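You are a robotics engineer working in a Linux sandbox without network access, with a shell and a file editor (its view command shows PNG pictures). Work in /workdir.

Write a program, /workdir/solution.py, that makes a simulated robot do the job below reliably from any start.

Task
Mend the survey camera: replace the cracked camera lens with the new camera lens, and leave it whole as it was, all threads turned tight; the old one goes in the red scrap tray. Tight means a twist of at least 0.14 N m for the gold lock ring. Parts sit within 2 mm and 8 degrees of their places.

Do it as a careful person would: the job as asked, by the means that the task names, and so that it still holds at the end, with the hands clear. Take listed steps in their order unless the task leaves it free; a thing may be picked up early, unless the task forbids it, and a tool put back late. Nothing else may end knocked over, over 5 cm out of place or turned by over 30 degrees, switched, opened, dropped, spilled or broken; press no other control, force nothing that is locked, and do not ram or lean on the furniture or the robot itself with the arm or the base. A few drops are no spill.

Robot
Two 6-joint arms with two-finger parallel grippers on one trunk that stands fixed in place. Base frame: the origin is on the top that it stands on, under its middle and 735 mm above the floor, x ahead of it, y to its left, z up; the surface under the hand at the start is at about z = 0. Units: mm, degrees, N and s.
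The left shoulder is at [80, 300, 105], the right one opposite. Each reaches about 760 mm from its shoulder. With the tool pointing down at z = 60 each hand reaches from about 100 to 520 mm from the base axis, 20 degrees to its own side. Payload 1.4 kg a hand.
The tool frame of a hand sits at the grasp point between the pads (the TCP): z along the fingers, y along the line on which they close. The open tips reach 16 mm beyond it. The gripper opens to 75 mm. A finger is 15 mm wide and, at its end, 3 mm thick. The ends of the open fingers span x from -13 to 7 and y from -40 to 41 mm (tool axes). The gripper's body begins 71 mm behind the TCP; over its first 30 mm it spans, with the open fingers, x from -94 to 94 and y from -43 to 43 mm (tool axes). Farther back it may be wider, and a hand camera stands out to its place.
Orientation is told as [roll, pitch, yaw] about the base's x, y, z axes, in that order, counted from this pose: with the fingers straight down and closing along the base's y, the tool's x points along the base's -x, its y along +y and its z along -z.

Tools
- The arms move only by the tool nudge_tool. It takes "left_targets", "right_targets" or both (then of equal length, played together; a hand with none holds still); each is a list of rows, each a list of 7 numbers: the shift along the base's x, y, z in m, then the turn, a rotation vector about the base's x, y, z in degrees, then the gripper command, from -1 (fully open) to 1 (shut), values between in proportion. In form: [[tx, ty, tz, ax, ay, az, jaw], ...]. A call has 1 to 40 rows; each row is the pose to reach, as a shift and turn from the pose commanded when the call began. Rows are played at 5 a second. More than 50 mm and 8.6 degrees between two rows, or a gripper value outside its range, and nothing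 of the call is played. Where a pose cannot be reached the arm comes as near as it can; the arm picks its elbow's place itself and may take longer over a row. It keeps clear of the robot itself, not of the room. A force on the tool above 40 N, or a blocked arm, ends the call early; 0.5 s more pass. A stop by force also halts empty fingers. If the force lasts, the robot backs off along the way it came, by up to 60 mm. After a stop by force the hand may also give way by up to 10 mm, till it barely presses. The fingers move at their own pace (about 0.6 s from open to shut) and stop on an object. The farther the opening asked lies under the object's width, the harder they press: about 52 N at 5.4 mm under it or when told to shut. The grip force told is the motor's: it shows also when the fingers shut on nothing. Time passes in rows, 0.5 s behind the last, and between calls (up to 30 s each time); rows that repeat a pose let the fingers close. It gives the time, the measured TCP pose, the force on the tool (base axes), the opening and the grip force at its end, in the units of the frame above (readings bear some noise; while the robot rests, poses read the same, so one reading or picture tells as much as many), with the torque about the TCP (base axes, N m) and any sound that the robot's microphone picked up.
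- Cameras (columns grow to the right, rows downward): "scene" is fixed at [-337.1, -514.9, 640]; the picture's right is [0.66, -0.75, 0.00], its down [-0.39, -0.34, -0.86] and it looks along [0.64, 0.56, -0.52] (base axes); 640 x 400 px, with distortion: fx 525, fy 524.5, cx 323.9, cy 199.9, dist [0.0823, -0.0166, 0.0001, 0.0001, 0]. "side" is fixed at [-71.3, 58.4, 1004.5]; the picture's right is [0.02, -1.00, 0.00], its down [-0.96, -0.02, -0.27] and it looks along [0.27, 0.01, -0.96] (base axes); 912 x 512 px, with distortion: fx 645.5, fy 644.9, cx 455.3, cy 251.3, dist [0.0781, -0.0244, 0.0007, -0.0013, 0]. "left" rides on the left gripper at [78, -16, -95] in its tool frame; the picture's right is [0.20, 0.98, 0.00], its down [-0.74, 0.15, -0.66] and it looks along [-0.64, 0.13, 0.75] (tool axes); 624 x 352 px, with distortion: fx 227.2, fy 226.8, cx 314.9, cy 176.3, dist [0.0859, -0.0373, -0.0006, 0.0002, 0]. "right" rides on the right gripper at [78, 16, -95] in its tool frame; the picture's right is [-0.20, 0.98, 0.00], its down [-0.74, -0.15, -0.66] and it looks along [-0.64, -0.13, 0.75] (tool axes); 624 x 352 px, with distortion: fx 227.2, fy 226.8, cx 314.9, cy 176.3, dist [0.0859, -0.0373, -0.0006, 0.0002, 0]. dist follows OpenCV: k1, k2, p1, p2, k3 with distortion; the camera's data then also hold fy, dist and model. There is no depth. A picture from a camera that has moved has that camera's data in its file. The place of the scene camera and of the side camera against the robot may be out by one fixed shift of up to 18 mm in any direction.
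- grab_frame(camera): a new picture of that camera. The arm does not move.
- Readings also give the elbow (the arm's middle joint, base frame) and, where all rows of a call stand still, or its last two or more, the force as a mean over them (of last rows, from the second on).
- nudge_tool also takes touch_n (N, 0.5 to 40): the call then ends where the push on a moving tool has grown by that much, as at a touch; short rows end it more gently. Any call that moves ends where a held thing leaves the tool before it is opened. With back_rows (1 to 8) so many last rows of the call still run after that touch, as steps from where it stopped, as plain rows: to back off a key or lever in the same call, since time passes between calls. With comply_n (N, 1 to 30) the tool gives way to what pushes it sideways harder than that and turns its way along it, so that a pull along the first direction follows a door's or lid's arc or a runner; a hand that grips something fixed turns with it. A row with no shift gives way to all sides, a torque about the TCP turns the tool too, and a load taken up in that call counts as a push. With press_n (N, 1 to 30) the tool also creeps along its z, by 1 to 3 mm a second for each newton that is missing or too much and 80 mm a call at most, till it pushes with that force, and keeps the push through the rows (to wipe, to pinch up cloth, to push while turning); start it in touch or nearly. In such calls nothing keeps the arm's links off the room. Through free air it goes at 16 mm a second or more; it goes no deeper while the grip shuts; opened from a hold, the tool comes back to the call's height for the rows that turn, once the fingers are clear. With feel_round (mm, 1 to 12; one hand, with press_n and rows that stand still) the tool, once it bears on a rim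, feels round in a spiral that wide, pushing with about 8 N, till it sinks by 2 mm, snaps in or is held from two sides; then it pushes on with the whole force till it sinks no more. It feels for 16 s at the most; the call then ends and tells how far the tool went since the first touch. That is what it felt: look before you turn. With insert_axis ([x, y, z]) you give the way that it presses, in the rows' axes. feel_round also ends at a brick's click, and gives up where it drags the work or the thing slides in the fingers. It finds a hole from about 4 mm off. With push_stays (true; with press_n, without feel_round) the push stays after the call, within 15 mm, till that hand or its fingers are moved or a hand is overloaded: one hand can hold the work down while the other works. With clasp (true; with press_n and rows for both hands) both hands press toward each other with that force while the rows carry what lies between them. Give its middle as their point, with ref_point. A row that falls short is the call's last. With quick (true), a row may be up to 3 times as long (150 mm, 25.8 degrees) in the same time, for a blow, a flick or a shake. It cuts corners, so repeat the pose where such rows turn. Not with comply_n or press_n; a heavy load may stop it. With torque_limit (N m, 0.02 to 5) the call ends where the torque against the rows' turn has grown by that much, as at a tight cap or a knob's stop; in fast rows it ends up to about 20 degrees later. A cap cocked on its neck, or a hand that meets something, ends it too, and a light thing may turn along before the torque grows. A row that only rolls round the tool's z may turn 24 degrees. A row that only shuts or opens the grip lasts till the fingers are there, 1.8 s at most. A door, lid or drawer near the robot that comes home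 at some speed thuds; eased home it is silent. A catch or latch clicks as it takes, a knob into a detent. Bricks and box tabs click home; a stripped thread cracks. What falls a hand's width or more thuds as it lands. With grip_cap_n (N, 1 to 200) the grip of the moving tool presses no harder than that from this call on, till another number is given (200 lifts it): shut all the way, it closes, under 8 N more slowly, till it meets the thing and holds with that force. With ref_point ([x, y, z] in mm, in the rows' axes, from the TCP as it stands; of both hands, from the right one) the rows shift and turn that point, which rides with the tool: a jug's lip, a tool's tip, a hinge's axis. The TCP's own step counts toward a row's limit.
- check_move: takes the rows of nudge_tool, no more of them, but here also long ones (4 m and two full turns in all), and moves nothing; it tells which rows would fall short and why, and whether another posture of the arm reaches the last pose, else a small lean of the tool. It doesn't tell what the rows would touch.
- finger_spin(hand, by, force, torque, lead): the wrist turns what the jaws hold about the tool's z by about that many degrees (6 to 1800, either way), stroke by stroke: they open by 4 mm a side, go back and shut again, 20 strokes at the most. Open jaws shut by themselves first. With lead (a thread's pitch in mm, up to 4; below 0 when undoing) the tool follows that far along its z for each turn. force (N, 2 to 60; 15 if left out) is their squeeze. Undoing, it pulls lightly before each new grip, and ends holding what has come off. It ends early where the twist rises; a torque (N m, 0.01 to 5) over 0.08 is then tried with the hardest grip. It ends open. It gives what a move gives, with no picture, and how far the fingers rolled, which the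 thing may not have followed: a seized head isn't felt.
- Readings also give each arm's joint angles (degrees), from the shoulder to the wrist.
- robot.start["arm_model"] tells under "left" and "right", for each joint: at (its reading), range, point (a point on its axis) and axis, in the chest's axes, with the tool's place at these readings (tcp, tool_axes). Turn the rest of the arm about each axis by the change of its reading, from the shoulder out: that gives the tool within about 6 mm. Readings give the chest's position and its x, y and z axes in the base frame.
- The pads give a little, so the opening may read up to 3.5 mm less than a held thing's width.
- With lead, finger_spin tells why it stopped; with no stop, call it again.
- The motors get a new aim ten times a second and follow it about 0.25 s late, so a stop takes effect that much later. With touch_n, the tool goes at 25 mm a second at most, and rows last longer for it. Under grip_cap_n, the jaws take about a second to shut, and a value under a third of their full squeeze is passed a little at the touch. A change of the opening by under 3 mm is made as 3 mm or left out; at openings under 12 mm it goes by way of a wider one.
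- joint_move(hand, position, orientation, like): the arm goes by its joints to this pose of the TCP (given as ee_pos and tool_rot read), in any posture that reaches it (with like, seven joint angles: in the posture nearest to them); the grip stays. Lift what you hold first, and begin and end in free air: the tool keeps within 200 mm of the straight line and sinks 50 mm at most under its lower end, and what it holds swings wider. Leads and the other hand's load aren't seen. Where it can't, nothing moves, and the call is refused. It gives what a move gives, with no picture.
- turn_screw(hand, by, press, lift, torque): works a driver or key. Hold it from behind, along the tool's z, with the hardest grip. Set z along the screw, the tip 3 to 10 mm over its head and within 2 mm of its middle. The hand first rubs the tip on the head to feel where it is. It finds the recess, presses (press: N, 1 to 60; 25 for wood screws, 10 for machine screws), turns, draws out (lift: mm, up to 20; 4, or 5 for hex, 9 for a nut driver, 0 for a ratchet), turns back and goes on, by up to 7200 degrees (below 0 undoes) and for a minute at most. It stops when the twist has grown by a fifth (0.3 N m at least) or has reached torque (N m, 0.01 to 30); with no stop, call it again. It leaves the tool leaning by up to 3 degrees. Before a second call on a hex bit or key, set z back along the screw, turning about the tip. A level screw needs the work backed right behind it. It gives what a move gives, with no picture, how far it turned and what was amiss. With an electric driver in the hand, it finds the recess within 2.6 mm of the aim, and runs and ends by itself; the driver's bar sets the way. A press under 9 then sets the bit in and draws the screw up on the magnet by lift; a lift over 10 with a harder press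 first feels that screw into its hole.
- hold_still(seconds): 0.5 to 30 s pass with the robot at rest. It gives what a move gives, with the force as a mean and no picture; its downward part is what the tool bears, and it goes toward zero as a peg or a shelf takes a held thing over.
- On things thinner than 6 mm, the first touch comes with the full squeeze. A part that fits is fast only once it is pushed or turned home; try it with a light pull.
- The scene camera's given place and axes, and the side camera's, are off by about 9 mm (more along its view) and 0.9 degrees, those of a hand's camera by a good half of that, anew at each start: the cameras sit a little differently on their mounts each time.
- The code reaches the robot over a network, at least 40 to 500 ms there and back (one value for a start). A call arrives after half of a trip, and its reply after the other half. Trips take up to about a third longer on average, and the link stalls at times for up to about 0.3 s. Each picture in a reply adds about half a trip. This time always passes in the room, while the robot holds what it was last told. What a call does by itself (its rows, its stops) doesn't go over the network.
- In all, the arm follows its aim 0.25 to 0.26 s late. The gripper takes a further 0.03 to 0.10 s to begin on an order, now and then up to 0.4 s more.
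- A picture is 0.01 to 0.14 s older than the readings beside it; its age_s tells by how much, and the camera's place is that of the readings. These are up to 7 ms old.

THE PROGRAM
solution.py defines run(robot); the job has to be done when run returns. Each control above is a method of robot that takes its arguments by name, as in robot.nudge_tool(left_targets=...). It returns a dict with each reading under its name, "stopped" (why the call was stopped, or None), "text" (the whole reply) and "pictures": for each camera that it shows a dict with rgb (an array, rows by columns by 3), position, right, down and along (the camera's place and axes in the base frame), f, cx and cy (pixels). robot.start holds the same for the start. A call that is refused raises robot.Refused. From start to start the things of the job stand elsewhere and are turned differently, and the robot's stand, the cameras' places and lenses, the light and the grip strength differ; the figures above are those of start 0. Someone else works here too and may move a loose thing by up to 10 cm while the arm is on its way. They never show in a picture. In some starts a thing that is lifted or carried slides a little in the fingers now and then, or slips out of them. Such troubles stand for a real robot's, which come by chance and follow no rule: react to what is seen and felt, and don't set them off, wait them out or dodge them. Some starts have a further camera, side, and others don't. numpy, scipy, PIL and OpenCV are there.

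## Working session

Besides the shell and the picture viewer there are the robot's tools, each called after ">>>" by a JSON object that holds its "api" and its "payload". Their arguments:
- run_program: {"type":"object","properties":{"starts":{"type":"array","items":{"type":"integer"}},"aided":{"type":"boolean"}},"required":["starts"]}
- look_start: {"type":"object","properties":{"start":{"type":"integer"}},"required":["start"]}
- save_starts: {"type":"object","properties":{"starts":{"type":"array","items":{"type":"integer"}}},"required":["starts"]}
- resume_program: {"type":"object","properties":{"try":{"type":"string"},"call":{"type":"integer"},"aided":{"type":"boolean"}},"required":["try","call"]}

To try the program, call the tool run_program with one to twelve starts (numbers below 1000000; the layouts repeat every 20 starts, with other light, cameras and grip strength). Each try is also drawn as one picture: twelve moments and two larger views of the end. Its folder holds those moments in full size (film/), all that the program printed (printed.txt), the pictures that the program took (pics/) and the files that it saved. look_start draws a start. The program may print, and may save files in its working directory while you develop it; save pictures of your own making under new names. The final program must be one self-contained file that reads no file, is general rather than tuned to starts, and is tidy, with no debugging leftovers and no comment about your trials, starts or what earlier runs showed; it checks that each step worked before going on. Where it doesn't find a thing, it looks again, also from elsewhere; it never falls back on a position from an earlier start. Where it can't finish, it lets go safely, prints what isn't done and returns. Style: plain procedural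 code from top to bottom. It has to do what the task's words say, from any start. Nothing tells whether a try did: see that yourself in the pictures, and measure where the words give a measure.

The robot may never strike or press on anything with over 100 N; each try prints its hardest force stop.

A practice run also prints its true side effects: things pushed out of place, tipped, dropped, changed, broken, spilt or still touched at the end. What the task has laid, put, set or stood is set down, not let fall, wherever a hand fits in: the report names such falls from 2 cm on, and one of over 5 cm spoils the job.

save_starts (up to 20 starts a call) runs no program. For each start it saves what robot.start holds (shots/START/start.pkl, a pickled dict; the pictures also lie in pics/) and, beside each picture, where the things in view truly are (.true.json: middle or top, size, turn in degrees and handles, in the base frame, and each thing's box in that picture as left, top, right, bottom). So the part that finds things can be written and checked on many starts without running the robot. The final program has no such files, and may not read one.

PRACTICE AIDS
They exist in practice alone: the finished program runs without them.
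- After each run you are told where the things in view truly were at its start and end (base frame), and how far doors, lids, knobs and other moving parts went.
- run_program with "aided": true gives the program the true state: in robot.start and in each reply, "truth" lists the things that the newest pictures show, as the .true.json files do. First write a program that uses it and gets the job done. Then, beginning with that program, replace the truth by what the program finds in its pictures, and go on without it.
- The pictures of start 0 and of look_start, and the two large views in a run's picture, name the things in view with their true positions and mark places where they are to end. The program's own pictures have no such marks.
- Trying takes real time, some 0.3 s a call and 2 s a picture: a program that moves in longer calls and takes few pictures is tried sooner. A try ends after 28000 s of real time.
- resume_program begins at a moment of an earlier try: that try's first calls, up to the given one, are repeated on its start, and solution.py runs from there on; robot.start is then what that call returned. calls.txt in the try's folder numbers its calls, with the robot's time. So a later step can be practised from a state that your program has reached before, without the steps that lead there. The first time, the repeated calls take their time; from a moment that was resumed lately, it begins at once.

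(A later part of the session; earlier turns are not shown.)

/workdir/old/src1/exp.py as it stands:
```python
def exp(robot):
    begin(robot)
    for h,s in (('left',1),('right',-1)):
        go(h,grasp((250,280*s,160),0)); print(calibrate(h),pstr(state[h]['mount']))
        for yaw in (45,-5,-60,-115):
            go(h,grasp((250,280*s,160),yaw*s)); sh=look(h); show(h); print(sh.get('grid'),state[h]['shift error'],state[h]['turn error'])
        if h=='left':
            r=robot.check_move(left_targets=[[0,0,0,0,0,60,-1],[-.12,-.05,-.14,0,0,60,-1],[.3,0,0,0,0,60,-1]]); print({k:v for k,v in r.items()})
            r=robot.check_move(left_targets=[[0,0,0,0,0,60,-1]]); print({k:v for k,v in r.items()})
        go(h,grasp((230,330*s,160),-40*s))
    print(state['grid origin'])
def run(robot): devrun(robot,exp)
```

```bash
cd /workdir; cat src/30_fit.py src/40_arm.py
```

```text
# ---------------------------------------------------------------- outlines of the things
# An outline is a list of (colour mix, points, tangents, solids that may hide them), in the thing's own frame.
# Seen from outside, the mix is higher to the left of each tangent.

def facing(edge, eye, sign):
    """The part of a level, counter-clockwise edge on the eye's side (sign 1) or on the far side (sign -1)."""
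    points, tangents = edge
    keep = sign * np.sum((eye - points)[:, :2] * tangents[:, 1::-1] * [1, -1], axis=1) > 0
    return points[keep], tangents[keep]


def flanks(radius, low, high, eye, count):
    """The two straight edges of an upright cylinder's silhouette."""
    bearing = np.arctan2(eye[1], eye[0])
    half = np.arccos(radius / max(np.hypot(eye[0], eye[1]), radius + 1e-3))
    ends = [(radius * np.cos(bearing + s * half), radius * np.sin(bearing + s * half)) for s in (1, -1)]
    return joined([line((*ends[0], low), (*ends[0], high), count), line((*ends[1], high), (*ends[1], low), count)])


def finger_outline(gap):
    edges = []
    for side in (1, -1):
        corners = [(7.3, 20.26, -42), (7.05, 7.52, -10.8), (6.82, 2.87, 16.37), (6.82, 0, 16.37),
                   (-6.33, 0, 15.92), (-50.43, 2.27, -35)]
        corners = [(x, side * (y + gap / 2), z) for x, y, z in corners]
        for a, b, count, inset in zip(corners, corners[1:], (12, 12, 3, 5, 16), (0.1, 0.12, 0.3, 0.2, 0.06)):
            edges.append(line(a, b, count, inset) if side > 0 else line(b, a, count, inset))
    return [("-light", *joined(edges), [])]


def hand_solids(gap):
    """The fingers and the gripper's body, in the tool's frame."""
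    tip = [(7, 0, 16.5), (7, 3, 16.5), (-6.5, 0, 16), (-6.5, 3, 16), (7, 0, -11), (7, 7.7, -11), (-30, 0, -11)]
    root = [(7, 0, -11), (7, 7.7, -11), (-30, 0, -11), (8, 0, -72), (8, 33, -72), (-80, 0, -72), (8, 24, -48)]
    fingers = [(np.array(part) + [0, gap / 2, 0]) * [1, side, 1] for part in (tip, root) for side in (1, -1)]
    return fingers + [lattice((-90, 10), (-60, 60), (-68, -85))]


def lens_outline(eye):
    return [("blue", *facing(circle(GLASS_RADIUS + 0.1, LENS_TOP - 1.8, 60), eye, -1), []),
            ("blue", *facing(circle(GLASS_RADIUS, LENS_TOP, 60), eye, 1), []),
            ("-light", *facing(circle(LENS_RADIUS, LENS_TOP, 60), eye, -1), []),
            ("-light", *flanks(LENS_RADIUS, FLANGE_Z + 2, LENS_TOP, eye, 8), []),
            ("-light", *facing(circle(LENS_RADIUS, FLANGE_Z, 48), eye, 1), [])]


def held_lens_outline(eye):
    flange = drum(FLANGE_RADIUS - 1, FLANGE_Z - 3, FLANGE_Z)
    return lens_outline(eye) + [("-light", *facing(circle(SPIGOT_RADIUS, 0, 90), eye, 1), [flange])]


def ring_outline(eye, inside=()):
    top = circle(RING_RADIUS, RING_TOP, 80)
    return [("gold", *facing(top, eye, -1), inside),
            ("red", *facing(top, eye, 1), []),
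            ("-gold", *facing(circle(BORE_RADIUS, RING_TOP, 60), eye, 1), []),
            ("gold", *facing(circle(RING_RADIUS - 0.5, 0, 80), eye, 1), []),
            ("gold", *flanks(RING_RADIUS, 0, RING_TOP, eye, 5), [])]


def mounted_ring_outline(eye):
    return ring_outline(eye, [drum(LENS_RADIUS, RING_TOP, LENS_SEAT + LENS_TOP - RING_SEAT)])


def collar_outline(eye):
    return [("-light", *circle(COLLAR_BORE, COLLAR_TOP, 60), []), ("light", *circle(COLLAR_RADIUS, COLLAR_TOP, 80), [])]


def tray_outline(eye):
    return [("red", *rectangle(64.8, 49.8, TRAY_TOP, 4), [])]


def vise_outline(eye):
    body = lattice((-33, 33), (-39, 39), (12, 58))
    tower = drum(RING_RADIUS + 1, 58, LENS_SEAT + LENS_TOP)
    jaws = [lattice((-30, 30), (y - 9, y + 9), (12, 44)) for y in (-49, 49)]
    screw = lattice((-16, 16), (-120, -58), (12, 44))
    return [("grey", *facing(rectangle(59.67, 99.67, 11.75, 5), eye, -1), [body, tower, screw] + jaws),
            ("grey", *facing(rectangle(59.9, 99.9, 0.3, 5), eye, 1), [screw]),
            ("light", *rectangle(29.3, 8.28, 44.2, 4, 0.15, 48.93), [body, tower]),
            ("light", *rectangle(29.3, 8.28, 44.2, 4, 0.15, -48.93), [body, tower])]


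# ---------------------------------------------------------------- fitting outlines to a picture

def visible_edges(shot, pose, outline, solids=()):
    """Per colour mix: the unhidden points of an outline at this pose, their pixels and outward normals."""
    parts = []
    height, width = shot["hidden"].shape
    for mix, points, tangents, own in outline(apply(inv(pose), shot["pose"][:3, 3])):
        if len(points) == 0:
            continue
        pixels = project(shot, apply(pose, points))
        way = project(shot, apply(pose, points + 0.1 * tangents)) - pixels
        normals = way[:, ::-1] * [-1, 1] / (norm(way, axis=1, keepdims=True) + 1e-9)
        mask = covered(shot, [apply(pose, solid) for solid in own] + list(solids))
        keep = (sample(mask, pixels, 1) == 0) & np.all((pixels > 4) & (pixels < [width - 5, height - 5]), axis=1)
        if keep.any():
            parts.append((mix, points[keep], pixels[keep], normals[keep]))
    return parts


def nearest_edges(image, pixels, normals, reach):
    """Along each normal, how far off the best falling edge lies, and its strength."""
    steps = span(reach + 1, 0.5)
    across = steps[None, :, None] * normals[:, None]
    profile = sum(sample(image, (pixels + k * normals[:, ::-1] * [-1, 1])[:, None] + across, np.nan) for k in (-1, 0, 1))
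    fall = np.nan_to_num(profile[:, :-2] - profile[:, 2:]) / 3
    peak = (fall[:, 1:-1] >= fall[:, 2:]) & (fall[:, 1:-1] >= fall[:, :-2])
    score = np.where(peak, fall[:, 1:-1], 0) * np.exp(-0.5 * (steps[2:-2] / reach) ** 2)
    best, index = score.argmax(axis=1) + 1, np.arange(len(pixels))
    before, top, after = (fall[index, best + k] for k in (-1, 0, 1))
    fine = 0.25 * np.clip((before - after) / np.minimum(before - 2 * top + after, -1e-6), -1, 1)
    return steps[best + 1] + fine, np.where(score.max(axis=1) > 0, top, 0)


def edge_scores(shot, pose, outline, shifts, solids=()):
    """How well an outline lies on edges under each of the shifts."""
    score = np.zeros(len(shifts))
    for mix, points, _, normals in visible_edges(shot, pose, outline, solids):
        image = cv2.GaussianBlur(channel(shot, mix), (0, 0), 1.0)
        pixels = project(shot, apply(pose, points)[None] + shifts[:, None])
        score += np.clip(sample(image, pixels - 1.5 * normals) - sample(image, pixels + 1.5 * normals), -20, 20).sum(axis=1)
    return score


def best_shift(shot, pose, outline, shifts, solids=()):
    return shifted(pose, shifts[edge_scores(shot, pose, outline, shifts, solids).argmax()])


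def fit(shot, guess, outline, leeway, solids=(), pivot=(0, 0, 0), reaches=(4, 2.5, 1.5)):
    """Fit an outline to the picture's edges; gives the pose and the share of the outline that lies on edges.

    leeway: how far the guess may be out, along and about the thing's own axes at the pivot (0 holds it).
    """
    leeway, pivot = np.array(leeway, float), np.array(pivot, float)
    free = leeway > 0
    x, share = np.zeros(free.sum()), 0.0

    def placed(x):
        change = np.zeros(6)
        change[free] = x
        return guess @ frame(pivot + change[:3], change[3:]) @ frame(-pivot)

    for reach in reaches:
        parts = visible_edges(shot, placed(x), outline, solids)
        if sum(len(part[1]) for part in parts) < 15:
            return placed(x), 0.0
        points, pixels, normals = (np.vstack([part[k] for part in parts]) for k in (1, 2, 3))
        offset, strength = np.hstack([nearest_edges(channel(shot, part[0]), part[2], part[3], reach) for part in parts])
        hits, weight = pixels + normals * offset[:, None], np.clip((strength - 2) / 5, 0, 1)

        def misses(x):
            return np.sum((project(shot, apply(placed(x), points)) - hits) * normals, axis=1)

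        def cost(x):
            miss = misses(x) / (0.25 * reach)
            return np.r_[weight * np.sign(miss) * np.sqrt(np.log1p(miss ** 2)), x / leeway[free]]

        x = least_squares(cost, x, max_nfev=25).x
        share = np.mean((np.abs(misses(x)) < 0.8) & (weight > 0.3))
    return placed(x), share



# ---------------------------------------------------------------- the arms and where they truly are

def begin(robot):
    state.clear()
    state.update(robot=robot, reply=robot.start, things={"trunk": np.eye(4)}, held=None, busy=None, refused=[], mat=np.zeros(MAP_SHAPE, bool))
    chest = frame(robot.start["chest position"])
    chest[:3, :3] = np.transpose(robot.start["chest axes"])
    for hand in HANDS:
        model = robot.start["arm_model"][hand]
        joints = norm(model["axis"], axis=1) > 0.5
        at, axes, points, ranges = (np.array(model[key], float)[joints] for key in ("at", "axis", "point", "range"))
        ranges[2, 0] = max(ranges[2, 0], LEAST_ELBOW)
        tool = frame(model["tcp"])
        tool[:3, :3] = Rotation.from_matrix(np.transpose(model["tool_axes"])).as_matrix()
        state[hand] = {"joints": joints, "at": at, "axes": axes @ chest[:3, :3].T, "points": apply(chest, points),
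                       "ranges": ranges, "tool": chest @ tool, "gap": FULL_GAP, "calibrated": False,
                       "mount": inv(read_pose(hand)) @ given_pose(robot.start["pictures"][hand]),
                       "seen at": np.zeros((0, 6)), "seen errors": np.zeros((0, 6)),
                       "joint error": np.zeros(6), "fixed error": np.zeros(6), "local errors": np.zeros((0, 6))}


def reading(hand, name):
    return np.array(state["reply"][hand + "_" + name], float)


def read_pose(hand):
    """The tool's pose as the motors tell it."""
    pose = frame(reading(hand, "ee_pos"))
    pose[:3, :3] = Rotation.from_euler("xyz", reading(hand, "tool_rot"), degrees=True).as_matrix()
    return pose @ DOWN


def joint_angles(hand):
    return reading(hand, "joint angles")[None, state[hand]["joints"]]


def chain(hand, angles):
    """Tool poses as they would be read at these joint angles, and their Jacobians."""
    arm = state[hand]
    poses, axes, points = np.tile(np.eye(4), (len(angles), 1, 1)), [], []
    for axis, point, turns in zip(arm["axes"], arm["points"], (angles - arm["at"]).T):
        axes.append(poses[:, :3, :3] @ axis)
        points.append(poses[:, :3, :3] @ point + poses[:, :3, 3])
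        poses[:, :3, :3] = Rotation.from_rotvec(axes[-1] * turns[:, None], degrees=True).as_matrix() @ poses[:, :3, :3]
        poses[:, :3, 3] = points[-1] - poses[:, :3, :3] @ point
    poses = poses @ arm["tool"]
    columns = [np.c_[np.radians(np.cross(axis, poses[:, :3, 3] - point)), axis] for axis, point in zip(axes, points)]
    return poses, np.stack(columns, -1)


def closeness(angles, others):
    return np.exp(-0.5 * np.sum((angles[:, None] - others) ** 2, axis=2) / 60 ** 2)


def errors_at(hand, angles, jacobians):
    """Shift and turn from the tool's reading to its true pose, at these joint angles."""
    arm = state[hand]
    return jacobians @ arm["joint error"] + arm["fixed error"] + closeness(angles, arm["seen at"]) @ arm["local errors"]


def learn(hand, tool):
    """Add a true pose of the tool to those seen before, and fit the arm's errors to them (a Gaussian process)."""
    arm = state[hand]
    angles = arm["seen at"] = np.vstack([arm["seen at"], joint_angles(hand)])[-40:]
    errors = arm["seen errors"] = np.vstack([arm["seen errors"], twists(tool, read_pose(hand))])[-40:]
    joint, fixed, noise, scale = 2.0, 30.0, 0.5, np.diag([1, 1, 1, 0.1, 0.1, 0.1])
    jacobians = chain(hand, angles)[1].reshape(-1, 6)
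    kernel = joint * jacobians @ jacobians.T + np.kron(fixed + closeness(angles, angles) + noise * np.eye(len(angles)), scale)
    weights = np.linalg.solve(kernel, errors.ravel())
    arm["joint error"], arm["local errors"] = joint * jacobians.T @ weights, weights.reshape(-1, 6) @ scale
    arm["fixed error"] = fixed * arm["local errors"].sum(axis=0) + noise * arm["local errors"][-1]


def tool_pose(hand):
    """The tool's true pose."""
    angles = joint_angles(hand)
    return twisted(read_pose(hand), errors_at(hand, angles, chain(hand, angles)[1]))[0]


def polar(hand, places):
    """Distance and bearing of places from the foot of an arm."""
    way = np.asarray(places)[..., :2] - state[hand]["points"][0, :2]
    return norm(way, axis=-1), np.degrees(np.arctan2(way[..., 1], way[..., 0]))


def solve(hand, poses):
    """For true tool poses: joint angles, degrees left to the nearest joint's end, and the poses as they would be read."""
    arm, poses = state[hand], np.array(poses)
    angles = np.tile(arm["at"], (len(poses), 1))
    angles[:, 0] = arm["axes"][0, 2] * polar(hand, poses[:, :3, 3])[1]
    for _ in range(16):
        reads, jacobians = chain(hand, angles)
        errors = errors_at(hand, angles, jacobians)
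        misses = twists(poses, twisted(reads, errors))
        if np.abs(misses).max() < 0.05:
            break
        across = jacobians.transpose(0, 2, 1)
        steps = np.linalg.solve(across @ jacobians + 1e-3 * np.eye(6), across @ misses[..., None])[..., 0]
        angles += steps / np.maximum(np.abs(steps).max(axis=1, keepdims=True) / 30, 1)
    room = np.minimum(angles - arm["ranges"][:, 0], arm["ranges"][:, 1] - angles).min(axis=1)
    return angles, room - 10 * norm(misses, axis=1), twisted(poses, -errors)


def calibrate(hand, picture):
    """Find how the hand's camera sits on its mount, from the open fingers in its picture."""
    arm, shot = state[hand], make_shot(picture, np.eye(4))
    fingers = finger_outline(reading(hand, "finger_gap"))
    tool = best_shift(shot, inv(arm["mount"]), lambda eye: fingers, lattice(span(12, 1), span(12, 1), span(26, 2)))
    tool, share = fit(shot, tool, lambda eye: fingers, (5, 5, 5, 0.4, 0.4, 0.4), pivot=arm["mount"][:3, 3])
    if share > 0.7:
        arm["mount"], arm["calibrated"] = inv(tool), True


def look(hand):
    """A picture from the hand's camera; the grid in it tells where the hand truly is, and where the mat is bare."""
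    arm, picture = state[hand], state["robot"].grab_frame(camera=hand)["pictures"][hand]
    if not arm["calibrated"]:
        calibrate(hand, picture)
    tool = tool_pose(hand)
    shot = state["shot"] = make_shot(picture, tool @ arm["mount"])
    shot["hidden"] = covered(shot, [apply(tool, solid) for solid in hand_solids(reading(hand, "finger_gap"))])
    pose = pose_from_grid(shot, tool[:3, 3]) if arm["calibrated"] else None
    shot["sure"] = pose is not None
    if shot["sure"]:
        shot["pose"] = pose
        learn(hand, pose @ inv(arm["mount"]))
        state["mat"] |= bare(shot, MAP).reshape(MAP_SHAPE) & (norm(MAP - pose[:3, 3], axis=1) < 3 * pose[2, 3]).reshape(MAP_SHAPE)
    return shot


# ---------------------------------------------------------------- moving

def rows_for(hand, reads, start):
    changes = twists(reads, start) * [0.001, 0.001, 0.001, 1, 1, 1]
    return np.c_[changes, np.full(len(changes), 1 - 2 * state[hand]["gap"] / FULL_GAP)].tolist()


def move(hand, poses, step=25.0, turn_step=8.0, rest=1, **options):
    """Send the tool through true poses on straight lines; False where a torque limit ended it."""
    reads = [read_pose(hand)]
    for goal in solve(hand, poses)[2]:
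        twist = twists(goal, reads[-1])
        count = int(np.ceil(max(norm(twist[0, :3]) / step, norm(twist[0, 3:]) / turn_step, 1)))
        reads += list(twisted(reads[-1], twist * np.arange(1, count + 1)[:, None] / count))
    reads += reads[-1:] * rest
    for first in range(1, len(reads), 21):
        rows = rows_for(hand, reads[first:first + 21], reads[first - 1])
        state["reply"] = state["robot"].nudge_tool(**{hand + "_targets": rows}, **options)
        stopped = state["reply"]["stopped"]
        if stopped and "torque grew" in stopped:
            return False
        if stopped:
            raise Setback(stopped)
    return True


def settle(hand, goal):
    """Take up what the soft joints left short of the goal."""
    for _ in range(3):
        distance, angle = apart(goal, tool_pose(hand))
        if distance < 1.0 and angle < 0.8:
            return
        if distance > 25 or angle > 10:
            raise Setback("the hand fell short")
        move(hand, [goal])


def aloft(hand, pose):
    """The pose at travelling height, leaning outward as far as the arm needs, and its joint angles."""
    top = raised(pose, max(TRAVEL_HEIGHT - pose[2, 3], 0))
    bearing = np.radians(polar(hand, top[:3, 3])[1])
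    leans = np.arange(0, 50, 4)
    options = twisted(top, leans[:, None] * [0, 0, 0, np.sin(bearing), -np.cos(bearing), 0])
    angles, room, _ = solve(hand, options)
    best = np.argmax(np.minimum(room, 4) - 0.01 * leans)
    return options[best], angles[best]


def route(hand, goal):
    """Poses that lead up, over and down to the goal."""
    first, last = (aloft(hand, pose)[1] for pose in (tool_pose(hand), goal))
    angles = np.linspace(first, last, int(np.abs(last - first).max() / 6) + 2)
    reads, jacobians = chain(hand, angles)
    return [*twisted(reads, errors_at(hand, angles, jacobians)), goal]


def can_reach(hand, goal):
    make_way(hand)
    poses = route(hand, goal)
    rows = rows_for(hand, solve(hand, poses[:-2:3] + poses[-2:])[2], read_pose(hand))
    return "fall short" not in state["robot"].check_move(**{hand + "_targets": rows})["text"]


def grip_pose(place, yaw, lean=0.0, depth=0.0):
    """The tool over a place that lies depth beyond its TCP; it leans about the line on which the fingers close."""
    return upright(place, yaw) @ frame(turn=(0, -lean, 0)) @ DOWN @ frame((0, 0, -depth))


def park(hand):
    foot = state[hand]["points"][0]
    side = upright((*foot[:2], TRAVEL_HEIGHT), 35 * np.sign(foot[1]))
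    move(hand, route(hand, side @ grip_pose((220, 0, 0), 0, 8)))
    state["busy"] = None


def make_way(hand):
    if state["busy"] not in (None, hand):
        park(state["busy"])
    state["busy"] = hand


def travel(hand, goal):
    """Bring a hand to travelling height over the goal, with the other one out of its way."""
    make_way(hand)
    goal = aloft(hand, goal)[0]
    move(hand, route(hand, goal))
    distance, angle = apart(goal, tool_pose(hand))
    if distance > 25 or angle > 10:
        raise Setback("the hand fell short")


def set_gap(hand, gap, rise=0.0, **options):
    state[hand]["gap"] = gap
    move(hand, [raised(tool_pose(hand), rise)], rest=3, **options)
```

```bash
cd /workdir; cat src/50_room.py
```

```text
# ---------------------------------------------------------------- what stands where

CELL = 4.0
MAP_X, MAP_Y = np.arange(-100, 760, CELL), np.arange(-700, 700, CELL)
MAP, MAP_SHAPE = lattice(MAP_X, MAP_Y, [0]), (len(MAP_X), len(MAP_Y))

# Per kind of thing, the boxes that it fills: x from, x to, y from, y to, top.
BOXES = {"trunk": [(-100, 30, -35, 35, 400)],
         "vise": [(-60, 60, -100, 100, 12), (-33, 48, -39, 39, 60), (-30, 30, -58, 58, 45), (-22, 22, -122, -58, 46),
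                  (-21, 21, -21, 21, COLLAR_TOP)],
         "tray": [(-65, 65, -50, 50, TRAY_FLOOR), (-66, -61, -50, 50, TRAY_TOP), (61, 66, -50, 50, TRAY_TOP),
                  (-65, 65, -51, -46, TRAY_TOP), (-65, 65, 46, 51, TRAY_TOP)],
         "ring": [(-25, 25, -25, 25, RING_TOP)],
         "lens": [(-19, 19, -19, 19, LENS_TOP)]}


def kind_of(name):
    return name.split()[-1]


def known_heights(without=None):
    heights = np.zeros(len(MAP), np.float32)
    for name, pose in state["things"].items():
        x, y, _ = apply(inv(upright(pose[:3, 3], yaw_of(pose))), MAP).T
        for x0, x1, y0, y1, top in BOXES[kind_of(name)] if name != without else ():
            heights = np.maximum(heights, (pose[2, 3] + top) * ((x >= x0) & (x <= x1) & (y >= y0) & (y <= y1)))
    return heights.reshape(MAP_SHAPE).astype(np.float32)


def depth_in(mask):
    return CELL * cv2.distanceTransform(mask.astype(np.uint8), cv2.DIST_L2, 5)


def height_map():
    """How high things may stand: known ones by their boxes, all else that is no bare mat as a steep hill."""
    known = known_heights()
    return np.maximum(known, np.minimum(1.7 * depth_in(~state["mat"] & (known == 0)), 280))


def on_map(image, points):
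    return sample(image, (np.asarray(points)[..., 1::-1] - [MAP_Y[0], MAP_X[0]]) / CELL)


def patches(shot, colour, z):
    """Middle, sides and yaw of each patch of a colour, taken to lie at height z."""
    red, green, blue = cv2.split(cv2.GaussianBlur(shot["rgb"], (0, 0), 0.8))
    mask = {"blue": (blue > 1.3 * green) & (blue > 1.5 * red) & (blue > 40),
            "gold": (red > 1.5 * blue) & (green > 1.3 * blue) & (red < 1.6 * green) & (red > 50),
            "red": (red > 1.7 * green) & (red > 1.7 * blue) & (red > 50)}[colour]
    mask = cv2.morphologyEx((mask & (shot["hidden"] == 0)).astype(np.uint8), cv2.MORPH_CLOSE, np.ones((5, 5), np.uint8))
    found = []
    for contour in cv2.findContours(mask, cv2.RETR_EXTERNAL, cv2.CHAIN_APPROX_NONE)[0]:
        if cv2.contourArea(contour) > 12:
            middle, sides, yaw = cv2.minAreaRect(np.float32(on_level(shot["pose"], rays(shot, contour[:, 0]), z)))
            if norm(middle - shot["pose"][:2, 3]) < 3 * shot["pose"][2, 3]:
                found.append((np.array(middle), np.sort(sides), yaw + 90 * (sides[1] > sides[0])))
    return found


def mat_round(shot, pose, edge):
    """The share of bare mat on an edge drawn round a thing."""
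    points = apply(pose, edge[0]) * [1, 1, 0]
    shown = sample(shot["hidden"], project(shot, points), 1) == 0
    return bare(shot, points).sum() / max(shown.sum(), 0.4 * len(points))


def hand_points(gap):
    """Points on the lower side of the fingers and the gripper's body, in the tool's frame."""
    edges = (((7, 3, 16), (7, 20, -42)), ((7, 0, 16), (7, 0, -42)), ((-6.5, 3, 16), (-80, 20, -70)), ((-6.5, 0, 16), (-80, 2, -70)))
    finger = joined([line(*edge, 12, 0) for edge in edges])[0] + [0, gap / 2, 0]
    return np.vstack([finger, finger * [1, -1, 1], lattice(span(94, 23.5), span(66, 22), [-71])])


def reach_costs(hand, poses):
    """How near each tool pose lies to the ends of the arm's reach; infinite beyond them."""
    angles, room, _ = solve(hand, poses)
    cramped = np.maximum(190 - polar(hand, poses[:, :3, 3])[0], 0)
    costs = np.where(room > 5, np.maximum(16 - room, 0) + 0.03 * np.abs(angles[:, 5]) + 0.3 * cramped, np.inf)
    for other, pose in state["refused"]:
        twist = twists(poses, pose)
        costs[(other == hand) & (norm(twist[:, :3], axis=1) < 15) & (norm(twist[:, 3:], axis=1) < 12)] = np.inf
    return costs


def crowding(poses, heights, gap):
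    """How near the hand comes to things at each tool pose."""
    points = hand_points(gap) @ poses[:, :3, :3].transpose(0, 2, 1) + poses[:, None, :3, 3]
    near = on_map(cv2.dilate(heights, np.ones((5, 5), np.uint8)), points) + 10 - points[..., 2]
    return 3 * np.maximum(near.max(axis=1), 0)


def confirmed(hand, pose):
    """Ask the robot whether a hand can go to a pose; a refused pose is not planned again."""
    if can_reach(hand, pose):
        return True
    state["refused"].append((hand, pose))
    return False


def view(place):
    """A picture of a place from above, or None if no hand gets there."""
    poses = np.array([grip_pose((*place[:2], TRAVEL_HEIGHT), yaw, lean) for yaw in YAWS[::2] for lean in (0, 12, 24)])
    backs = np.repeat([0, 50, 100, 160], len(poses))
    poses = np.tile(poses, (4, 1, 1))
    poses[:, :2, 3] += backs[:, None] * poses[:, 1::-1, 1] * [-1, 1]
    leans = np.degrees(np.arccos(np.clip(-poses[:, 2, 2], -1, 1)))
    costs = crowding(poses, height_map(), FULL_GAP) + 0.1 * backs + 0.2 * leans
    for _ in range(4):
        totals = np.array([costs + reach_costs(hand, poses) + 5 * (hand != state["busy"]) for hand in HANDS])
        if state["held"]:
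            totals[HANDS.index(state["held"]["hand"]) - 1] = np.inf
        hand, best = np.unravel_index(totals.argmin(), totals.shape)
        if totals.min() < 70 and confirmed(HANDS[hand], poses[best]):
            travel(HANDS[hand], poses[best])
            return look(HANDS[hand])
    return None


# ---------------------------------------------------------------- finding things

# Per kind of thing: its colour, the height and width of that colour, its outline, and where the mat shows round it.
LOOKS = {"lens": ("blue", 37, 25, lens_outline, 32), "ring": ("gold", 10, 52, ring_outline, 38),
         "tray": ("red", 22, 120, tray_outline, 95), "vise": ("gold", 82, 52, mounted_ring_outline, 125)}


def sightings(name, shot):
    """Where a picture shows a thing (of the vise: its ring), each with the share of its outline that was seen."""
    kind, found = kind_of(name), []
    colour, z, width, outline, around = LOOKS[kind]
    others = [pose for other, pose in state["things"].items() if other != name and kind_of(other) == kind]
    for middle, sides, yaw in patches(shot, colour, z):
        if sides[0] < 0.3 * width or sides[1] > 2 * width:
            continue
        shifts = lattice(span(0.32 * width, width / 50), span(0.32 * width, width / 50), [0])
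        for turn in (yaw, yaw + 90) if kind == "tray" else (0,):
            pose = best_shift(shot, upright((*middle, RING_SEAT * (kind == "vise")), turn), outline, shifts)
            pose, share = fit(shot, pose, outline, (4, 4, 0, 0, 0, 5 * (kind == "tray")))
            if share > 0.7 and mat_round(shot, pose, circle(around, 0)) > 0.35 and all(beside(pose, p) > 25 for p in others):
                yaw = mark_yaw(shot, pose)[0] if kind == "lens" else yaw_of(pose)
                found.append((share - beside(pose, shot["pose"]) / 1000, upright((*pose[:2, 3], 0), yaw)))
    return found


def note_best(name, found):
    if found:
        state["things"][name] = max(found, key=lambda sighting: sighting[0])[1]
    return bool(found)


def find(name):
    """Look for a thing: in the last picture, then from above one place after the other, from where it last was."""
    if name in state["things"] or note_best(name, sightings(name, state["shot"])):
        return
    last = state.get("last seen " + name, frame((250, 0, 0)))[:2, 3]
    places = np.vstack([last + lattice(span(110, 110), span(130, 130)), lattice((90, 240, 390, 540), span(480, 160))])
    for place in places[np.argsort(norm(places - last, axis=1))]:
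        shot = view(place)
        if shot and note_best(name, sightings(name, shot)):
            return
    raise Failed(f"the {name} was not found")


def forget(name):
    state["last seen " + name] = state["things"].pop(name)


def survey():
    """Look over the table with both hands, and find all that the job needs."""
    shots = []
    for hand in HANDS:
        foot = state[hand]["points"][0]
        inward = -np.sign(foot[1])
        for bearing, yaw in ((-8, 0), (28, 8), (58, 25)):
            travel(hand, upright((*foot[:2], TRAVEL_HEIGHT), inward * bearing) @ grip_pose((215, 0, 0), inward * yaw))
            shots.append(look(hand))
        if not len(state[hand]["seen at"]):
            raise Failed(f"the {hand} hand's camera could not be placed")
    for name in ("vise", "tray", "new lens"):
        note_best(name, [found for shot in shots if shot["sure"] for found in sightings(name, shot)])
        find(name)


def on_vise(pose):
    return beside(pose, state["things"]["vise"]) < 8


def carried_solids():
    if not state["held"]:
        return []
    pose = tool_pose(state["held"]["hand"]) @ state["held"]["grip"]
    if kind_of(state["held"]["name"]) == "ring":
        return [apply(pose, drum(RING_RADIUS, 0, RING_TOP))]
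    return [apply(pose, drum(SPIGOT_RADIUS, 0, LENS_TOP)), apply(pose, drum(FLANGE_RADIUS, FLANGE_Z - 6, FLANGE_Z))]


def refit(name, shot, reach=5.0, rise=0.0):
    """Measure a thing anew near where it was; rise: how far its height may have changed."""
    pose, kind = state["things"][name], kind_of(name)
    outline = mounted_ring_outline if kind == "ring" and on_vise(pose) else LOOKS[kind][3]
    pose = best_shift(shot, pose, outline, lattice(span(reach, 1), span(reach, 1), span(rise, 1)), carried_solids())
    pose, share = fit(shot, pose, outline, (3, 3, rise, 0, 0, 3 * (kind == "tray")), carried_solids())
    if share < 0.55:
        if not on_vise(state["things"][name]):
            forget(name)
        raise Setback(f"the {name} is not where it was")
    state["things"][name] = pose
    return pose


def mark_yaw(shot, pose):
    """The bearing of the red mark on a lens's rim, and how clearly it stands out."""
    rims = np.array([circle(radius, LENS_TOP, 360)[0] for radius in (12.9, 13.4, 13.9)])
    red = sample(channel(shot, "red"), project(shot, apply(pose, rims))).mean(axis=0)
    red -= np.median(red)
    peak, around = red.argmax(), np.arange(-15, 16)
    weight = np.maximum(red[(peak + around) % 360] - 0.4 * red[peak], 0)
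    return yaw_of(pose) + peak + around @ weight / max(weight.sum(), 1e-6), red[peak]


def measure_vise():
    """From above: the axis of the camera's mount, and the way that its key slot points (the vise's -x)."""
    things = state["things"]
    for _ in range(3):
        shot = view(things["vise"][:2, 3])
        if shot and note_best("vise", sightings("vise", shot)):
            break
        forget("vise")
        find("vise")
    else:
        raise Failed("the camera in its vise could not be measured")
    axis = things["vise"][:3, 3]
    yaws = np.arange(-90, 90, 2.0)
    scores = [edge_scores(shot, upright(axis, yaw), vise_outline, lattice(span(2, 2), span(2, 2), [0])).max() for yaw in yaws]
    yaw = yaw_of(fit(shot, upright(axis, yaws[np.argmax(scores)]), vise_outline, (2, 2, 0, 0, 0, 3))[0])
    if abs(wrap(mark_yaw(shot, upright(axis + (0, 0, LENS_SEAT)))[0] - yaw)) < 90:
        yaw += 180
    things["vise"] = upright(axis, yaw)
    things["ring"], things["old lens"] = upright(axis + (0, 0, RING_SEAT)), upright(axis + (0, 0, LENS_SEAT), yaw + 180)


def free_spots(count):
    """Places with bare mat all round, well within an arm's reach and near the vise."""
    places = lattice(np.arange(100, 480, 20), span(480, 20), [0])
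    room = on_map(depth_in(state["mat"] & (known_heights() == 0)), places)
    reach = np.array([polar(hand, places)[0] for hand in HANDS])
    scores = 2 * np.minimum(room, 90) - 0.3 * norm(places - state["things"]["vise"][:3, 3], axis=1) - np.abs(reach - 270).min(axis=0)
    scores[room < 45] = -np.inf
    spots = []
    while len(spots) < count and np.isfinite(scores.max()):
        spots.append(places[scores.argmax()])
        scores[norm(places - spots[-1], axis=1) < 90] = -np.inf
    return spots
```

```bash
cd /workdir; cat src/60_job.py; cat src/dev.py src/exp.py; cat ov.py
```

```text
# ---------------------------------------------------------------- carrying things

# Per kind of thing: the fingertips' height over its foot, where its axis crosses the tool's z, its width, the opening
# round it, the squeeze, and how far it has to rise straight to be clear of the mount.
GRIPS = {"ring": {"tips": 2.5, "depth": 10.5, "width": 2 * RING_RADIUS, "gap": 68.0, "squeeze": 35.0, "lift": 34.0},
         "lens": {"tips": 22.5, "depth": 7.5, "width": 2 * LENS_RADIUS, "gap": 50.0, "squeeze": 45.0, "lift": 22.0}}


def hold_pose(name, place, yaw, lean):
    """The tool's pose when it holds a thing that stands at this place."""
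    grip = GRIPS[kind_of(name)]
    height = grip["tips"] + 16 - grip["depth"] + 6 * np.sin(np.radians(lean))
    return grip_pose(place + np.array([0, 0, height]), yaw, lean, grip["depth"])


def grip_costs(name, place, heights, lift):
    """Per hand, lean and yaw: how awkward it is to hold a thing at a place and to lift it from there."""
    own = (norm(MAP[:, :2] - place[:2], axis=1) < 31).reshape(MAP_SHAPE)
    heights = np.where(own, np.minimum(heights, max(place[2] - 12, 0)), heights).astype(np.float32)
    poses = np.array([hold_pose(name, place, yaw, lean) for lean in LEANS for yaw in YAWS])
    costs = crowding(poses, heights, GRIPS[kind_of(name)]["gap"]) + 0.3 * np.repeat(LEANS, len(YAWS))
    costs = [costs + np.maximum(reach_costs(hand, poses), reach_costs(hand, raised(poses, lift))) for hand in HANDS]
    return np.reshape(costs, (len(HANDS), len(LEANS), len(YAWS)))


def leg_costs(start, end):
    """Per turn of the thing, hand, lean and yaw at the start: the cost of carrying it from one place to another."""
    return np.array([start + np.roll(end, -turn, axis=2) for turn in range(len(YAWS))])


def plan_carry(name, places, yaw):
    """The easiest way to one of the places (at this yaw, if one is given), if need be by way of a spot on the mat.

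    Gives the grip (indices of hand, lean and yaw), the thing's next pose, and whether that is one of the places.
    """
    held, heights, lift = state["held"], height_map(), GRIPS[kind_of(name)]["lift"]
    pose = held["from"] if held else state["things"][name]
    start = grip_costs(name, pose[:3, 3], heights, lift)
    if held:
        start[:] = np.inf
        start[held["choice"]] = 0
    wanted = np.zeros(len(YAWS)) if yaw is None else np.where(np.abs(wrap(yaw_of(pose) + YAWS - yaw)) <= 5, 0, np.inf)
    ends = [grip_costs(name, place, heights, lift) for place in places]
    options = [leg_costs(start, end) + wanted[:, None, None, None] for end in ends]
    spots = free_spots(12) if not options or np.min(options) > 110 else []
    for spot in spots:
        middle = grip_costs(name, spot, heights, lift)
        onward = np.min([leg_costs(middle, end).min(axis=(1, 2, 3)) for end in ends], axis=0)
        rest = np.array([np.min(onward + np.roll(wanted, -turn)) for turn in range(len(YAWS))])
        options.append(leg_costs(start, middle) + 30 + rest[:, None, None, None])
    if not np.isfinite(np.min(options)):
        raise Failed(f"no hand can bring the {name} to its place")
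    goal, turn, *choice = np.unravel_index(np.argmin(options), np.shape(options))
    last = goal < len(places)
    return tuple(choice), upright([*places, *spots][goal], yaw if last and yaw is not None else yaw_of(pose) + YAWS[turn]), last


def gripping(hand, name):
    return abs(reading(hand, "finger_gap") - GRIPS[kind_of(name)]["width"]) < 4


def close_on(hand, name):
    set_gap(hand, 0.0, grip_cap_n=GRIPS[kind_of(name)]["squeeze"])
    if not gripping(hand, name):
        set_gap(hand, 0.0)
    if not gripping(hand, name):
        raise Setback(f"the fingers missed the {name}")


def slide(hand, goal, step, force):
    """Go straight up or down to the goal in short steps, mending the way at each; False where something resists."""
    pushes, way = [reading(hand, "ft_force")[2]], np.sign(goal[2, 3] - tool_pose(hand)[2, 3])
    for _ in range(30):
        left = way * (goal[2, 3] - tool_pose(hand)[2, 3])
        if left < 1.0:
            return True
        move(hand, [raised(goal, -way * max(left - step, 0))])
        if way * (np.median(pushes) - reading(hand, "ft_force")[2]) > force:
            return False
        pushes.append(reading(hand, "ft_force")[2])
    return False


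def take(name, choice):
    """Go down over a thing, looking on the way, grip it and lift it clear."""
    hand, lean, yaw = HANDS[choice[0]], LEANS[choice[1]], YAWS[choice[2]]
    grip, things = GRIPS[kind_of(name)], state["things"]
    mounted, marks = on_vise(things[name]), []

    def measured(reach):
        shot = look(hand)
        pose = refit(name, shot, reach, 3 if mounted else 0)
        if kind_of(name) == "lens":
            marks.append(mark_yaw(shot, pose))
        return hold_pose(name, pose[:3, 3], yaw, lean)

    state[hand]["gap"] = grip["gap"]
    travel(hand, hold_pose(name, things[name][:3, 3], yaw, lean))
    goal = measured(4 if mounted else 12)
    if marks and abs(wrap(marks[0][0] - yaw_of(things[name]))) > 15:
        things[name] = upright(things[name][:3, 3], marks[0][0])
        raise Setback(f"the {name} is turned another way")
    if not mounted:
        move(hand, [raised(goal, 35)])
        goal = measured(5)
    settle(hand, raised(goal, grip["lift"]))
    move(hand, [goal], step=10)
    settle(hand, measured(3))
    close_on(hand, name)
    measured(3)
    pose = things.pop(name)
    if marks:
        bearings, clearness = np.transpose(marks[-3:])
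        pose = upright(pose[:3, 3], np.angle(np.sum(clearness ** 2 * np.exp(1j * np.radians(bearings))), deg=True))
    state["held"] = {"name": name, "hand": hand, "choice": choice, "from": pose, "grip": inv(tool_pose(hand)) @ pose}
    if not slide(hand, raised(tool_pose(hand), grip["lift"]), 6 if mounted else 12, 16):
        slide(hand, pose @ inv(state["held"]["grip"]), 3, 6)
        release()
        raise Stuck(f"the {name} does not come free")
    check_grip(look(hand))


def held_pose():
    return tool_pose(state["held"]["hand"]) @ state["held"]["grip"]


def check_grip(shot):
    """See that the thing is still in the fingers, and measure it anew if it has slid there."""
    held = state["held"]
    if not gripping(held["hand"], held["name"]):
        raise Setback(f"the {held['name']} slipped from the fingers")
    outline, top = (ring_outline, RING_TOP) if held["name"] == "ring" else (held_lens_outline, LENS_TOP)
    pose, share = fit(shot, held_pose(), outline, (3, 3, 3, 4, 4, 0), pivot=(0, 0, 0.8 * top))
    return pose, share


def release():
    held = state["held"]
    state["things"][held["name"]] = upright(held_pose()[:3, 3], yaw_of(held_pose()))
    state["held"] = None
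    set_gap(held["hand"], GRIPS[kind_of(held["name"])]["gap"], rise=2.0)


def draw_back(hand, height):
    move(hand, [raised(tool_pose(hand), height)], step=10)


def aim(target, shot):
    """Check the place where the held thing is to go; gives its pose, mended by what the picture shows."""
    things = state["things"]
    if on_vise(target):
        if state["held"]["name"] == "ring":
            return target
        pose, share = fit(shot, things["vise"], collar_outline, (2, 2, 0, 0, 0, 0), carried_solids(), reaches=(3, 1.5))
        if share > 0.5:
            things["vise"] = pose
        return upright((*things["vise"][:2, 3], target[2, 3]), yaw_of(target))
    if target[2, 3] > 0:
        before = things["tray"]
        if beside(refit("tray", shot, 10), before) > 6:
            raise Setback("the tray stands elsewhere")
        return target
    points = apply(target, lattice(span(36, 6), span(36, 6), [0]))
    shown = sample(covered(shot, carried_solids(), 6), project(shot, points), 1) == 0
    if np.sum(shown & ~bare(shot, points)) > 0.15 * shown.sum() + 2:
        state["mat"] &= (norm(MAP - target[:3, 3], axis=1) > 30).reshape(MAP_SHAPE)
        raise Setback("the spot is not free")
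    return target


def lower(target, mouth):
    """Lower the held thing until it rests; gives how far above the target that is. It enters something at mouth."""
    hand = state["held"]["hand"]
    goal = target @ inv(state["held"]["grip"])
    if slide(hand, raised(goal, max(mouth - 4, 3)), 2.5, 9) and slide(hand, raised(goal, 3), 5, 9):
        slide(hand, raised(goal, -6), 2.5, 5)
    return held_pose()[2, 3] - target[2, 3]


def twist_home(target):
    """Turn the lens to and fro while it rests on its key, until the key drops into the slot."""
    for turn in (4, -4, 8, -8, 13, -13):
        pose = target @ frame(turn=(0, 0, turn))
        hand = state["held"]["hand"]
        move(hand, [raised(pose, held_pose()[2, 3] - target[2, 3] + 1) @ inv(state["held"]["grip"])], turn_step=3)
        if lower(pose, 0) < 1.3:
            return True
    return False


def put(target):
    """Bring the held thing over its place, lower it until it rests there, and let go."""
    held = state["held"]
    name, hand, lift = held["name"], held["hand"], GRIPS[kind_of(held["name"])]["lift"]
    mounted = on_vise(target)
    mouth = (COLLAR_TOP - LENS_SEAT if name != "ring" else LENS_SEAT + LENS_TOP - RING_LOOSE) if mounted else 0
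    travel(hand, target @ inv(held["grip"]))
    shot = look(hand)
    check_grip(shot)
    target = aim(target, shot)
    if not mounted:
        move(hand, [raised(target, 35) @ inv(held["grip"])])
        shot = look(hand)
        check_grip(shot)
        target = aim(target, shot)
    move(hand, [raised(target, mouth + 8) @ inv(held["grip"])], step=10)
    settle(hand, raised(target, mouth + 7) @ inv(held["grip"]))
    if mounted:
        shot = look(hand)
        check_grip(shot)
        target = aim(target, shot)
    height = lower(target, mouth)
    if mounted and name != "ring" and 1.3 < height < 6 and twist_home(target):
        height = 0
    if height > (1.3 if mounted and name != "ring" else 2.5):
        raise Setback(f"the {name} does not go down to its place")
    release()
    state["things"][name] = target
    draw_back(hand, lift)
    refit(name, look(hand), 4, 3 if mounted else 0)


def recover():
    """After a setback: get the hand up and clear, and note what it has lost."""
    held, hand = state["held"], state["busy"]
    if held and not gripping(hand, held["name"]):
        state["last seen " + held["name"]], state["held"] = held_pose(), None
    if not state["held"]:
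        set_gap(hand, np.clip(max(state[hand]["gap"], reading(hand, "finger_gap") + 19), 50, FULL_GAP))
    if tool_pose(hand)[2, 3] < TRAVEL_HEIGHT - 20:
        slide(hand, raised(tool_pose(hand), 20), 7, 20)


def bring(name, places, yaw=None):
    """Carry a thing to one of the places that places() gives, and start over where a step does not work."""
    for _ in range(14):
        try:
            if not state["held"]:
                find(name)
            choice, target, last = plan_carry(name, places(), yaw)
            hand, lean, start = HANDS[choice[0]], LEANS[choice[1]], YAWS[choice[2]]
            pose = state["held"]["from"] if state["held"] else state["things"][name]
            if not confirmed(hand, hold_pose(name, target[:3, 3], start + yaw_of(target) - yaw_of(pose), lean)):
                continue
            if state["held"]:
                put(target)
                if last:
                    return
            elif confirmed(hand, hold_pose(name, pose[:3, 3], start, lean)):
                take(name, choice)
        except Setback as setback:
            trouble = setback
            recover()
    raise Failed(f"the {name} could not be brought to its place")


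def tray_places():
    find("tray")
    return list(apply(state["things"]["tray"], lattice((0, -22, 22), (0, -9, 9), [TRAY_FLOOR])))


def vise_place(z):
    return [state["things"]["vise"][:3, 3] + (0, 0, z)]


# ---------------------------------------------------------------- turning the ring

def plan_strokes():
    """The hand, its lean and the two yaws between which it turns the ring most easily."""
    place = state["things"]["ring"][:3, 3]
    for _ in range(6):
        costs = grip_costs("ring", place, height_map(), 8)
        options = np.array([np.max([np.roll(costs, -k, axis=2) for k in range(steps + 1)], axis=0) + 240 / steps
                            for steps in range(3, 13)])
        steps, hand, lean, first = np.unravel_index(options.argmin(), options.shape)
        ends = YAWS[first], YAWS[first] + 10 * (steps + 3)
        if np.isfinite(options.min()) and all(confirmed(HANDS[hand], hold_pose("ring", place, yaw, LEANS[lean])) for yaw in ends):
            return HANDS[hand], LEANS[lean], ends
    raise Failed("no hand can turn the ring")


def swing(hand, angle, rise=0.0, **options):
    """Turn the hand about the ring's axis; gives how far it turned, and whether it got to the end."""
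    start, axis = tool_pose(hand), state["things"]["ring"][:3, 3]
    count = int(abs(angle) / 5.5) + 1
    poses = [raised(turned(start, (0, 0, angle * k / count), axis), rise * min(3 * k / count, 1)) for k in range(1, count + 1)]
    whole = move(hand, poses, **options)
    return abs(wrap(yaw_of(tool_pose(hand)) - yaw_of(start))), whole


def twist_on(hand):
    """The torque against a clockwise turn."""
    return -reading(hand, "ft_torque") @ read_pose(hand)[:3, 2]


def go_round_ring(hand, lean, yaw):
    """Come down with open fingers round the ring."""
    things = state["things"]
    state[hand]["gap"] = GRIPS["ring"]["gap"]
    travel(hand, hold_pose("ring", things["ring"][:3, 3], yaw, lean))
    goal = hold_pose("ring", refit("ring", look(hand), 4, 3)[:3, 3], yaw, lean)
    move(hand, [raised(goal, 18), goal], step=10)
    look(hand)


def grip_ring(hand, lean, yaw, measure):
    swing(hand, wrap(yaw - yaw_of(tool_pose(hand))))
    if measure:
        refit("ring", look(hand), 3, 2)
    settle(hand, hold_pose("ring", state["things"]["ring"][:3, 3], yaw, lean))
    close_on(hand, "ring")


def unscrew(angle):
    hand, lean, (first, last) = plan_strokes()
    go_round_ring(hand, lean, (first + last) / 2)
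    for stroke in range(int(np.ceil(angle / (last - first)))):
        grip_ring(hand, lean, first, stroke % 3 == 0)
        state["things"]["ring"][2, 3] += swing(hand, last - first, (last - first) / 360)[0] / 360
        state["things"]["ring"][2, 3] = min(state["things"]["ring"][2, 3], RING_LOOSE)
        set_gap(hand, GRIPS["ring"]["gap"])
        if stroke == 0:
            look(hand)
    swing(hand, (first - last) / 2)
    draw_back(hand, 18)


def screw_down():
    """Turn the ring until it is tight; gives the angle that it took."""
    hand, lean, (last, first) = plan_strokes()
    go_round_ring(hand, lean, (first + last) / 2)
    total, running, tight = 0.0, [0.08], False
    for stroke in range(int(2 * THREAD_ANGLE / (first - last))):
        grip_ring(hand, lean, first, stroke % 3 == 0)
        angle, whole = swing(hand, last - first, -2.5, torque_limit=0.17)
        if whole:
            running.append(twist_on(hand))
        high = 0
        while not whole and high < 2 and wrap(yaw_of(tool_pose(hand)) - last) > -3 and angle < first - last + 60:
            angle += max(swing(hand, -1.5)[0], 0.5)
            high = high + 1 if twist_on(hand) > np.median(running) + TIGHT else 0
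        total, tight = total + angle, high == 2
        state["things"]["ring"][2, 3] = max(state["things"]["ring"][2, 3] - angle / 360, RING_SEAT)
        set_gap(hand, GRIPS["ring"]["gap"], rise=2.0)
        if tight:
            break
        if stroke == 0:
            look(hand)
    swing(hand, wrap((first + last) / 2 - yaw_of(tool_pose(hand))))
    refit("ring", look(hand), 3, 3)
    draw_back(hand, 18)
    return total if tight else None


# ---------------------------------------------------------------- the job

def job(robot):
    begin(robot)
    survey()
    measure_vise()
    unscrew(THREAD_ANGLE + 110)
    bring("ring", lambda: free_spots(6))
    bring("old lens", tray_places)
    bring("new lens", lambda: vise_place(LENS_SEAT), yaw_of(state["things"]["vise"]) + 180)
    bring("ring", lambda: vise_place(RING_LOOSE))
    print(screw_down())
    park(state["busy"])

# ---- dev
import pickle, time, traceback, functools
np.set_printoptions(suppress=True,precision=2,linewidth=220)
LOG=[]; SHOTS=[]; TEXT=[]; DEPTH=[0]
class Proxy:
    def __init__(s,r): s.r=r; s.start=r.start; s.Refused=r.Refused; s.n=0; s.truth=r.start.get('truth')
    def __getattr__(s,name):
        def f(**k):
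            r=getattr(s.r,name)(**k); s.n+=1
            if r.get('truth'): s.truth=r['truth']
            LOG.append(dict(n=s.n,name=name,args=k,reply={a:b for a,b in r.items() if a not in('pictures',)}))
            if name!='grab_frame':
                odd=[l for l in r['text'].split('\n') if not l.startswith(('left_','right_','chest','clock','every row','left joints allow','right joints allow','truth'))]
                if odd: say('!!',name,' | '.join(odd)[:300])
            return r
        return f
def fmt(a):
    if isinstance(a,np.ndarray) and a.shape==(4,4):
        if a[2,2]<0: a=a@DOWN
        return '<%s y%.1f t%.1f>'%(a[:3,3].round(1),yaw_of(a),tilt_of(a))
    if isinstance(a,dict) and 'rgb' in a: return 'shot'
    if isinstance(a,(tuple,list)): return '('+', '.join(fmt(x) for x in a[:5])+')'
    if isinstance(a,(float,np.floating)): return '%.2f'%a
    if callable(a): return getattr(a,'__name__','f')
    return str(a)
def say(*a): TEXT.append('%4d '%state['robot'].n+'  '*DEPTH[0]+' '.join(fmt(x) for x in a))
def truth(name):
    for o in state['robot'].truth or []:
        if o['name'].startswith(name): return o
def tstr():
    return ' '.join('%s%s y%s t%s'%(n,[int(v) for v in o['centre']],int(o['yaw']),o['tilt']) for n in('gold','crack','new') for o in [truth(n)] if o)
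def traced(name,enter):
    f=globals()[name]
    @functools.wraps(f)
    def g(*a,**k):
        if enter: say(name,*a); DEPTH[0]+=1
        try: r=f(*a,**k)
        except Exception as e:
            if not getattr(e,'told',0): say('EXC',name,repr(e)); e.told=1
            raise
        finally:
            if enter: DEPTH[0]-=1
        if not enter: say(name,*a,'->',r)
        elif r is not None: say(' ->',r)
        return r
    globals()[name]=g
for n in 'survey measure_vise unscrew bring take put screw_down recover twist_home view park lower'.split(): traced(n,True)
for n in 'refit mark_yaw plan_carry plan_strokes swing slide aim twist_on'.split(): traced(n,False)
_look=look
def look(hand):
    before=tool_pose(hand); s=_look(hand); h=state['held']
    say('look',len(SHOTS),hand,'sure' if s['sure'] else 'UNSURE',tool_pose(hand),'jump',apart(before,tool_pose(hand)),'F',reading(hand,'ft_force'),'gap',reading(hand,'finger_gap'),tstr())
    SHOTS.append(dict(n=state['robot'].n,hand=hand,jpg=cv2.imencode('.png',s['rgb'].astype(np.uint8))[1],**{k:s[k] for k in('pose','focal','centre','dist','sure')},hidden=np.packbits(s['hidden']),mount=state[hand]['mount'],gap=reading(hand,'finger_gap'),read=read_pose(hand),tool=tool_pose(hand),q=state['reply'][hand+'_joint angles'],truth=state['robot'].truth,things={k:v.copy() for k,v in state['things'].items()},held=dict(h) if h else None))
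    return s
_fit=fit
def fit(shot,guess,outline,*a,**k):
    r=_fit(shot,guess,outline,*a,**k); state['share']=r[1]; return r
_refit=refit
def refit(*a,**k):
    try: return _refit(*a,**k)
    finally: TEXT[-1]+=' share %.2f'%state['share']
_cg=check_grip
def check_grip(shot):
    before=held_pose(); r=_cg(shot)
    if r is not None: d=inv(tool_pose(state['held']['hand'])); say('grip change',twists(d@r[0],d@before)[0],r[1])
    return r
_move=move
def move(hand,poses,*a,**k):
    try: return _move(hand,poses,*a,**k)
    finally:
        LOG[-1]['miss']=twists(tool_pose(hand),poses[-1])[0]
        if VERBOSE: say('  .move',len(poses),poses[-1],'miss',LOG[-1]['miss'].round(1),'F',reading(hand,'ft_force'),'gap',reading(hand,'finger_gap'))
VERBOSE=True
def dump():
    pickle.dump(SHOTS,open('shots.pkl','wb')); pickle.dump(LOG,open('calls.pkl','wb')); open('log.txt','w').write('\n'.join(TEXT)+'\n')
    pickle.dump({k:v for k,v in state.items() if k not in('robot','reply','shot')},open('state.pkl','wb'))
def devrun(robot,f):
    LOG.clear(); SHOTS.clear(); TEXT.clear(); DEPTH[0]=0; t=time.time(); c=time.process_time()
    try: f(Proxy(robot))
    except Exception: print(traceback.format_exc()[-700:])
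    finally:
        dump(); print('calls',state['robot'].n,'looks',len(SHOTS),'real %.0f cpu %.0f'%(time.time()-t,time.process_time()-c),'clock',state['reply']['clock'],'setbacks',sum('EXC' in l for l in TEXT))
def run(robot): devrun(robot,job)
import sys,pickle,glob
src=''.join(open(f).read() for f in sorted(glob.glob('/workdir/src/[0-9]*.py')))
exec(src)
from mont import mont
np.set_printoptions(suppress=True,precision=2,linewidth=220)
def pstr(P): return '%s rot %s'%(P[:3,3],Rotation.from_matrix(P[:3,:3]).as_euler('xyz',degrees=True))
def rdir(n): return glob.glob('/workdir/runs/%03d_*'%n)[0] if isinstance(n,int) else n
def shots(n):
    S=pickle.load(open(rdir(n)+'/shots.pkl','rb'))
    for s in S:
        if 'jpg' in s: s['rgb']=cv2.imdecode(s['jpg'],1)
        s['u8']=s['rgb']; s['rgb']=s['rgb'].astype(np.float32); s['hidden']=np.unpackbits(s['hidden'])[:s['rgb'].shape[0]*s['rgb'].shape[1]].reshape(s['rgb'].shape[:2])
    return S
def draw(s,items=(),crop=(190,30,430,230),k=3,gamma=.8):
    x0,y0,x1,y1=crop
    im=cv2.resize((255*(s['rgb'][y0:y1,x0:x1,::-1]/255)**gamma).astype(np.uint8),None,fx=k,fy=k,interpolation=cv2.INTER_CUBIC)
    for it in items:
        for mix,P,px,N in visible_edges(s,*it):
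            for u in px: cv2.circle(im,tuple(np.round((u-[x0,y0]+.5)*k-.5).astype(int)),1,(0,0,255) if mix[0]!='-' else (0,255,0),-1)
    return im
```

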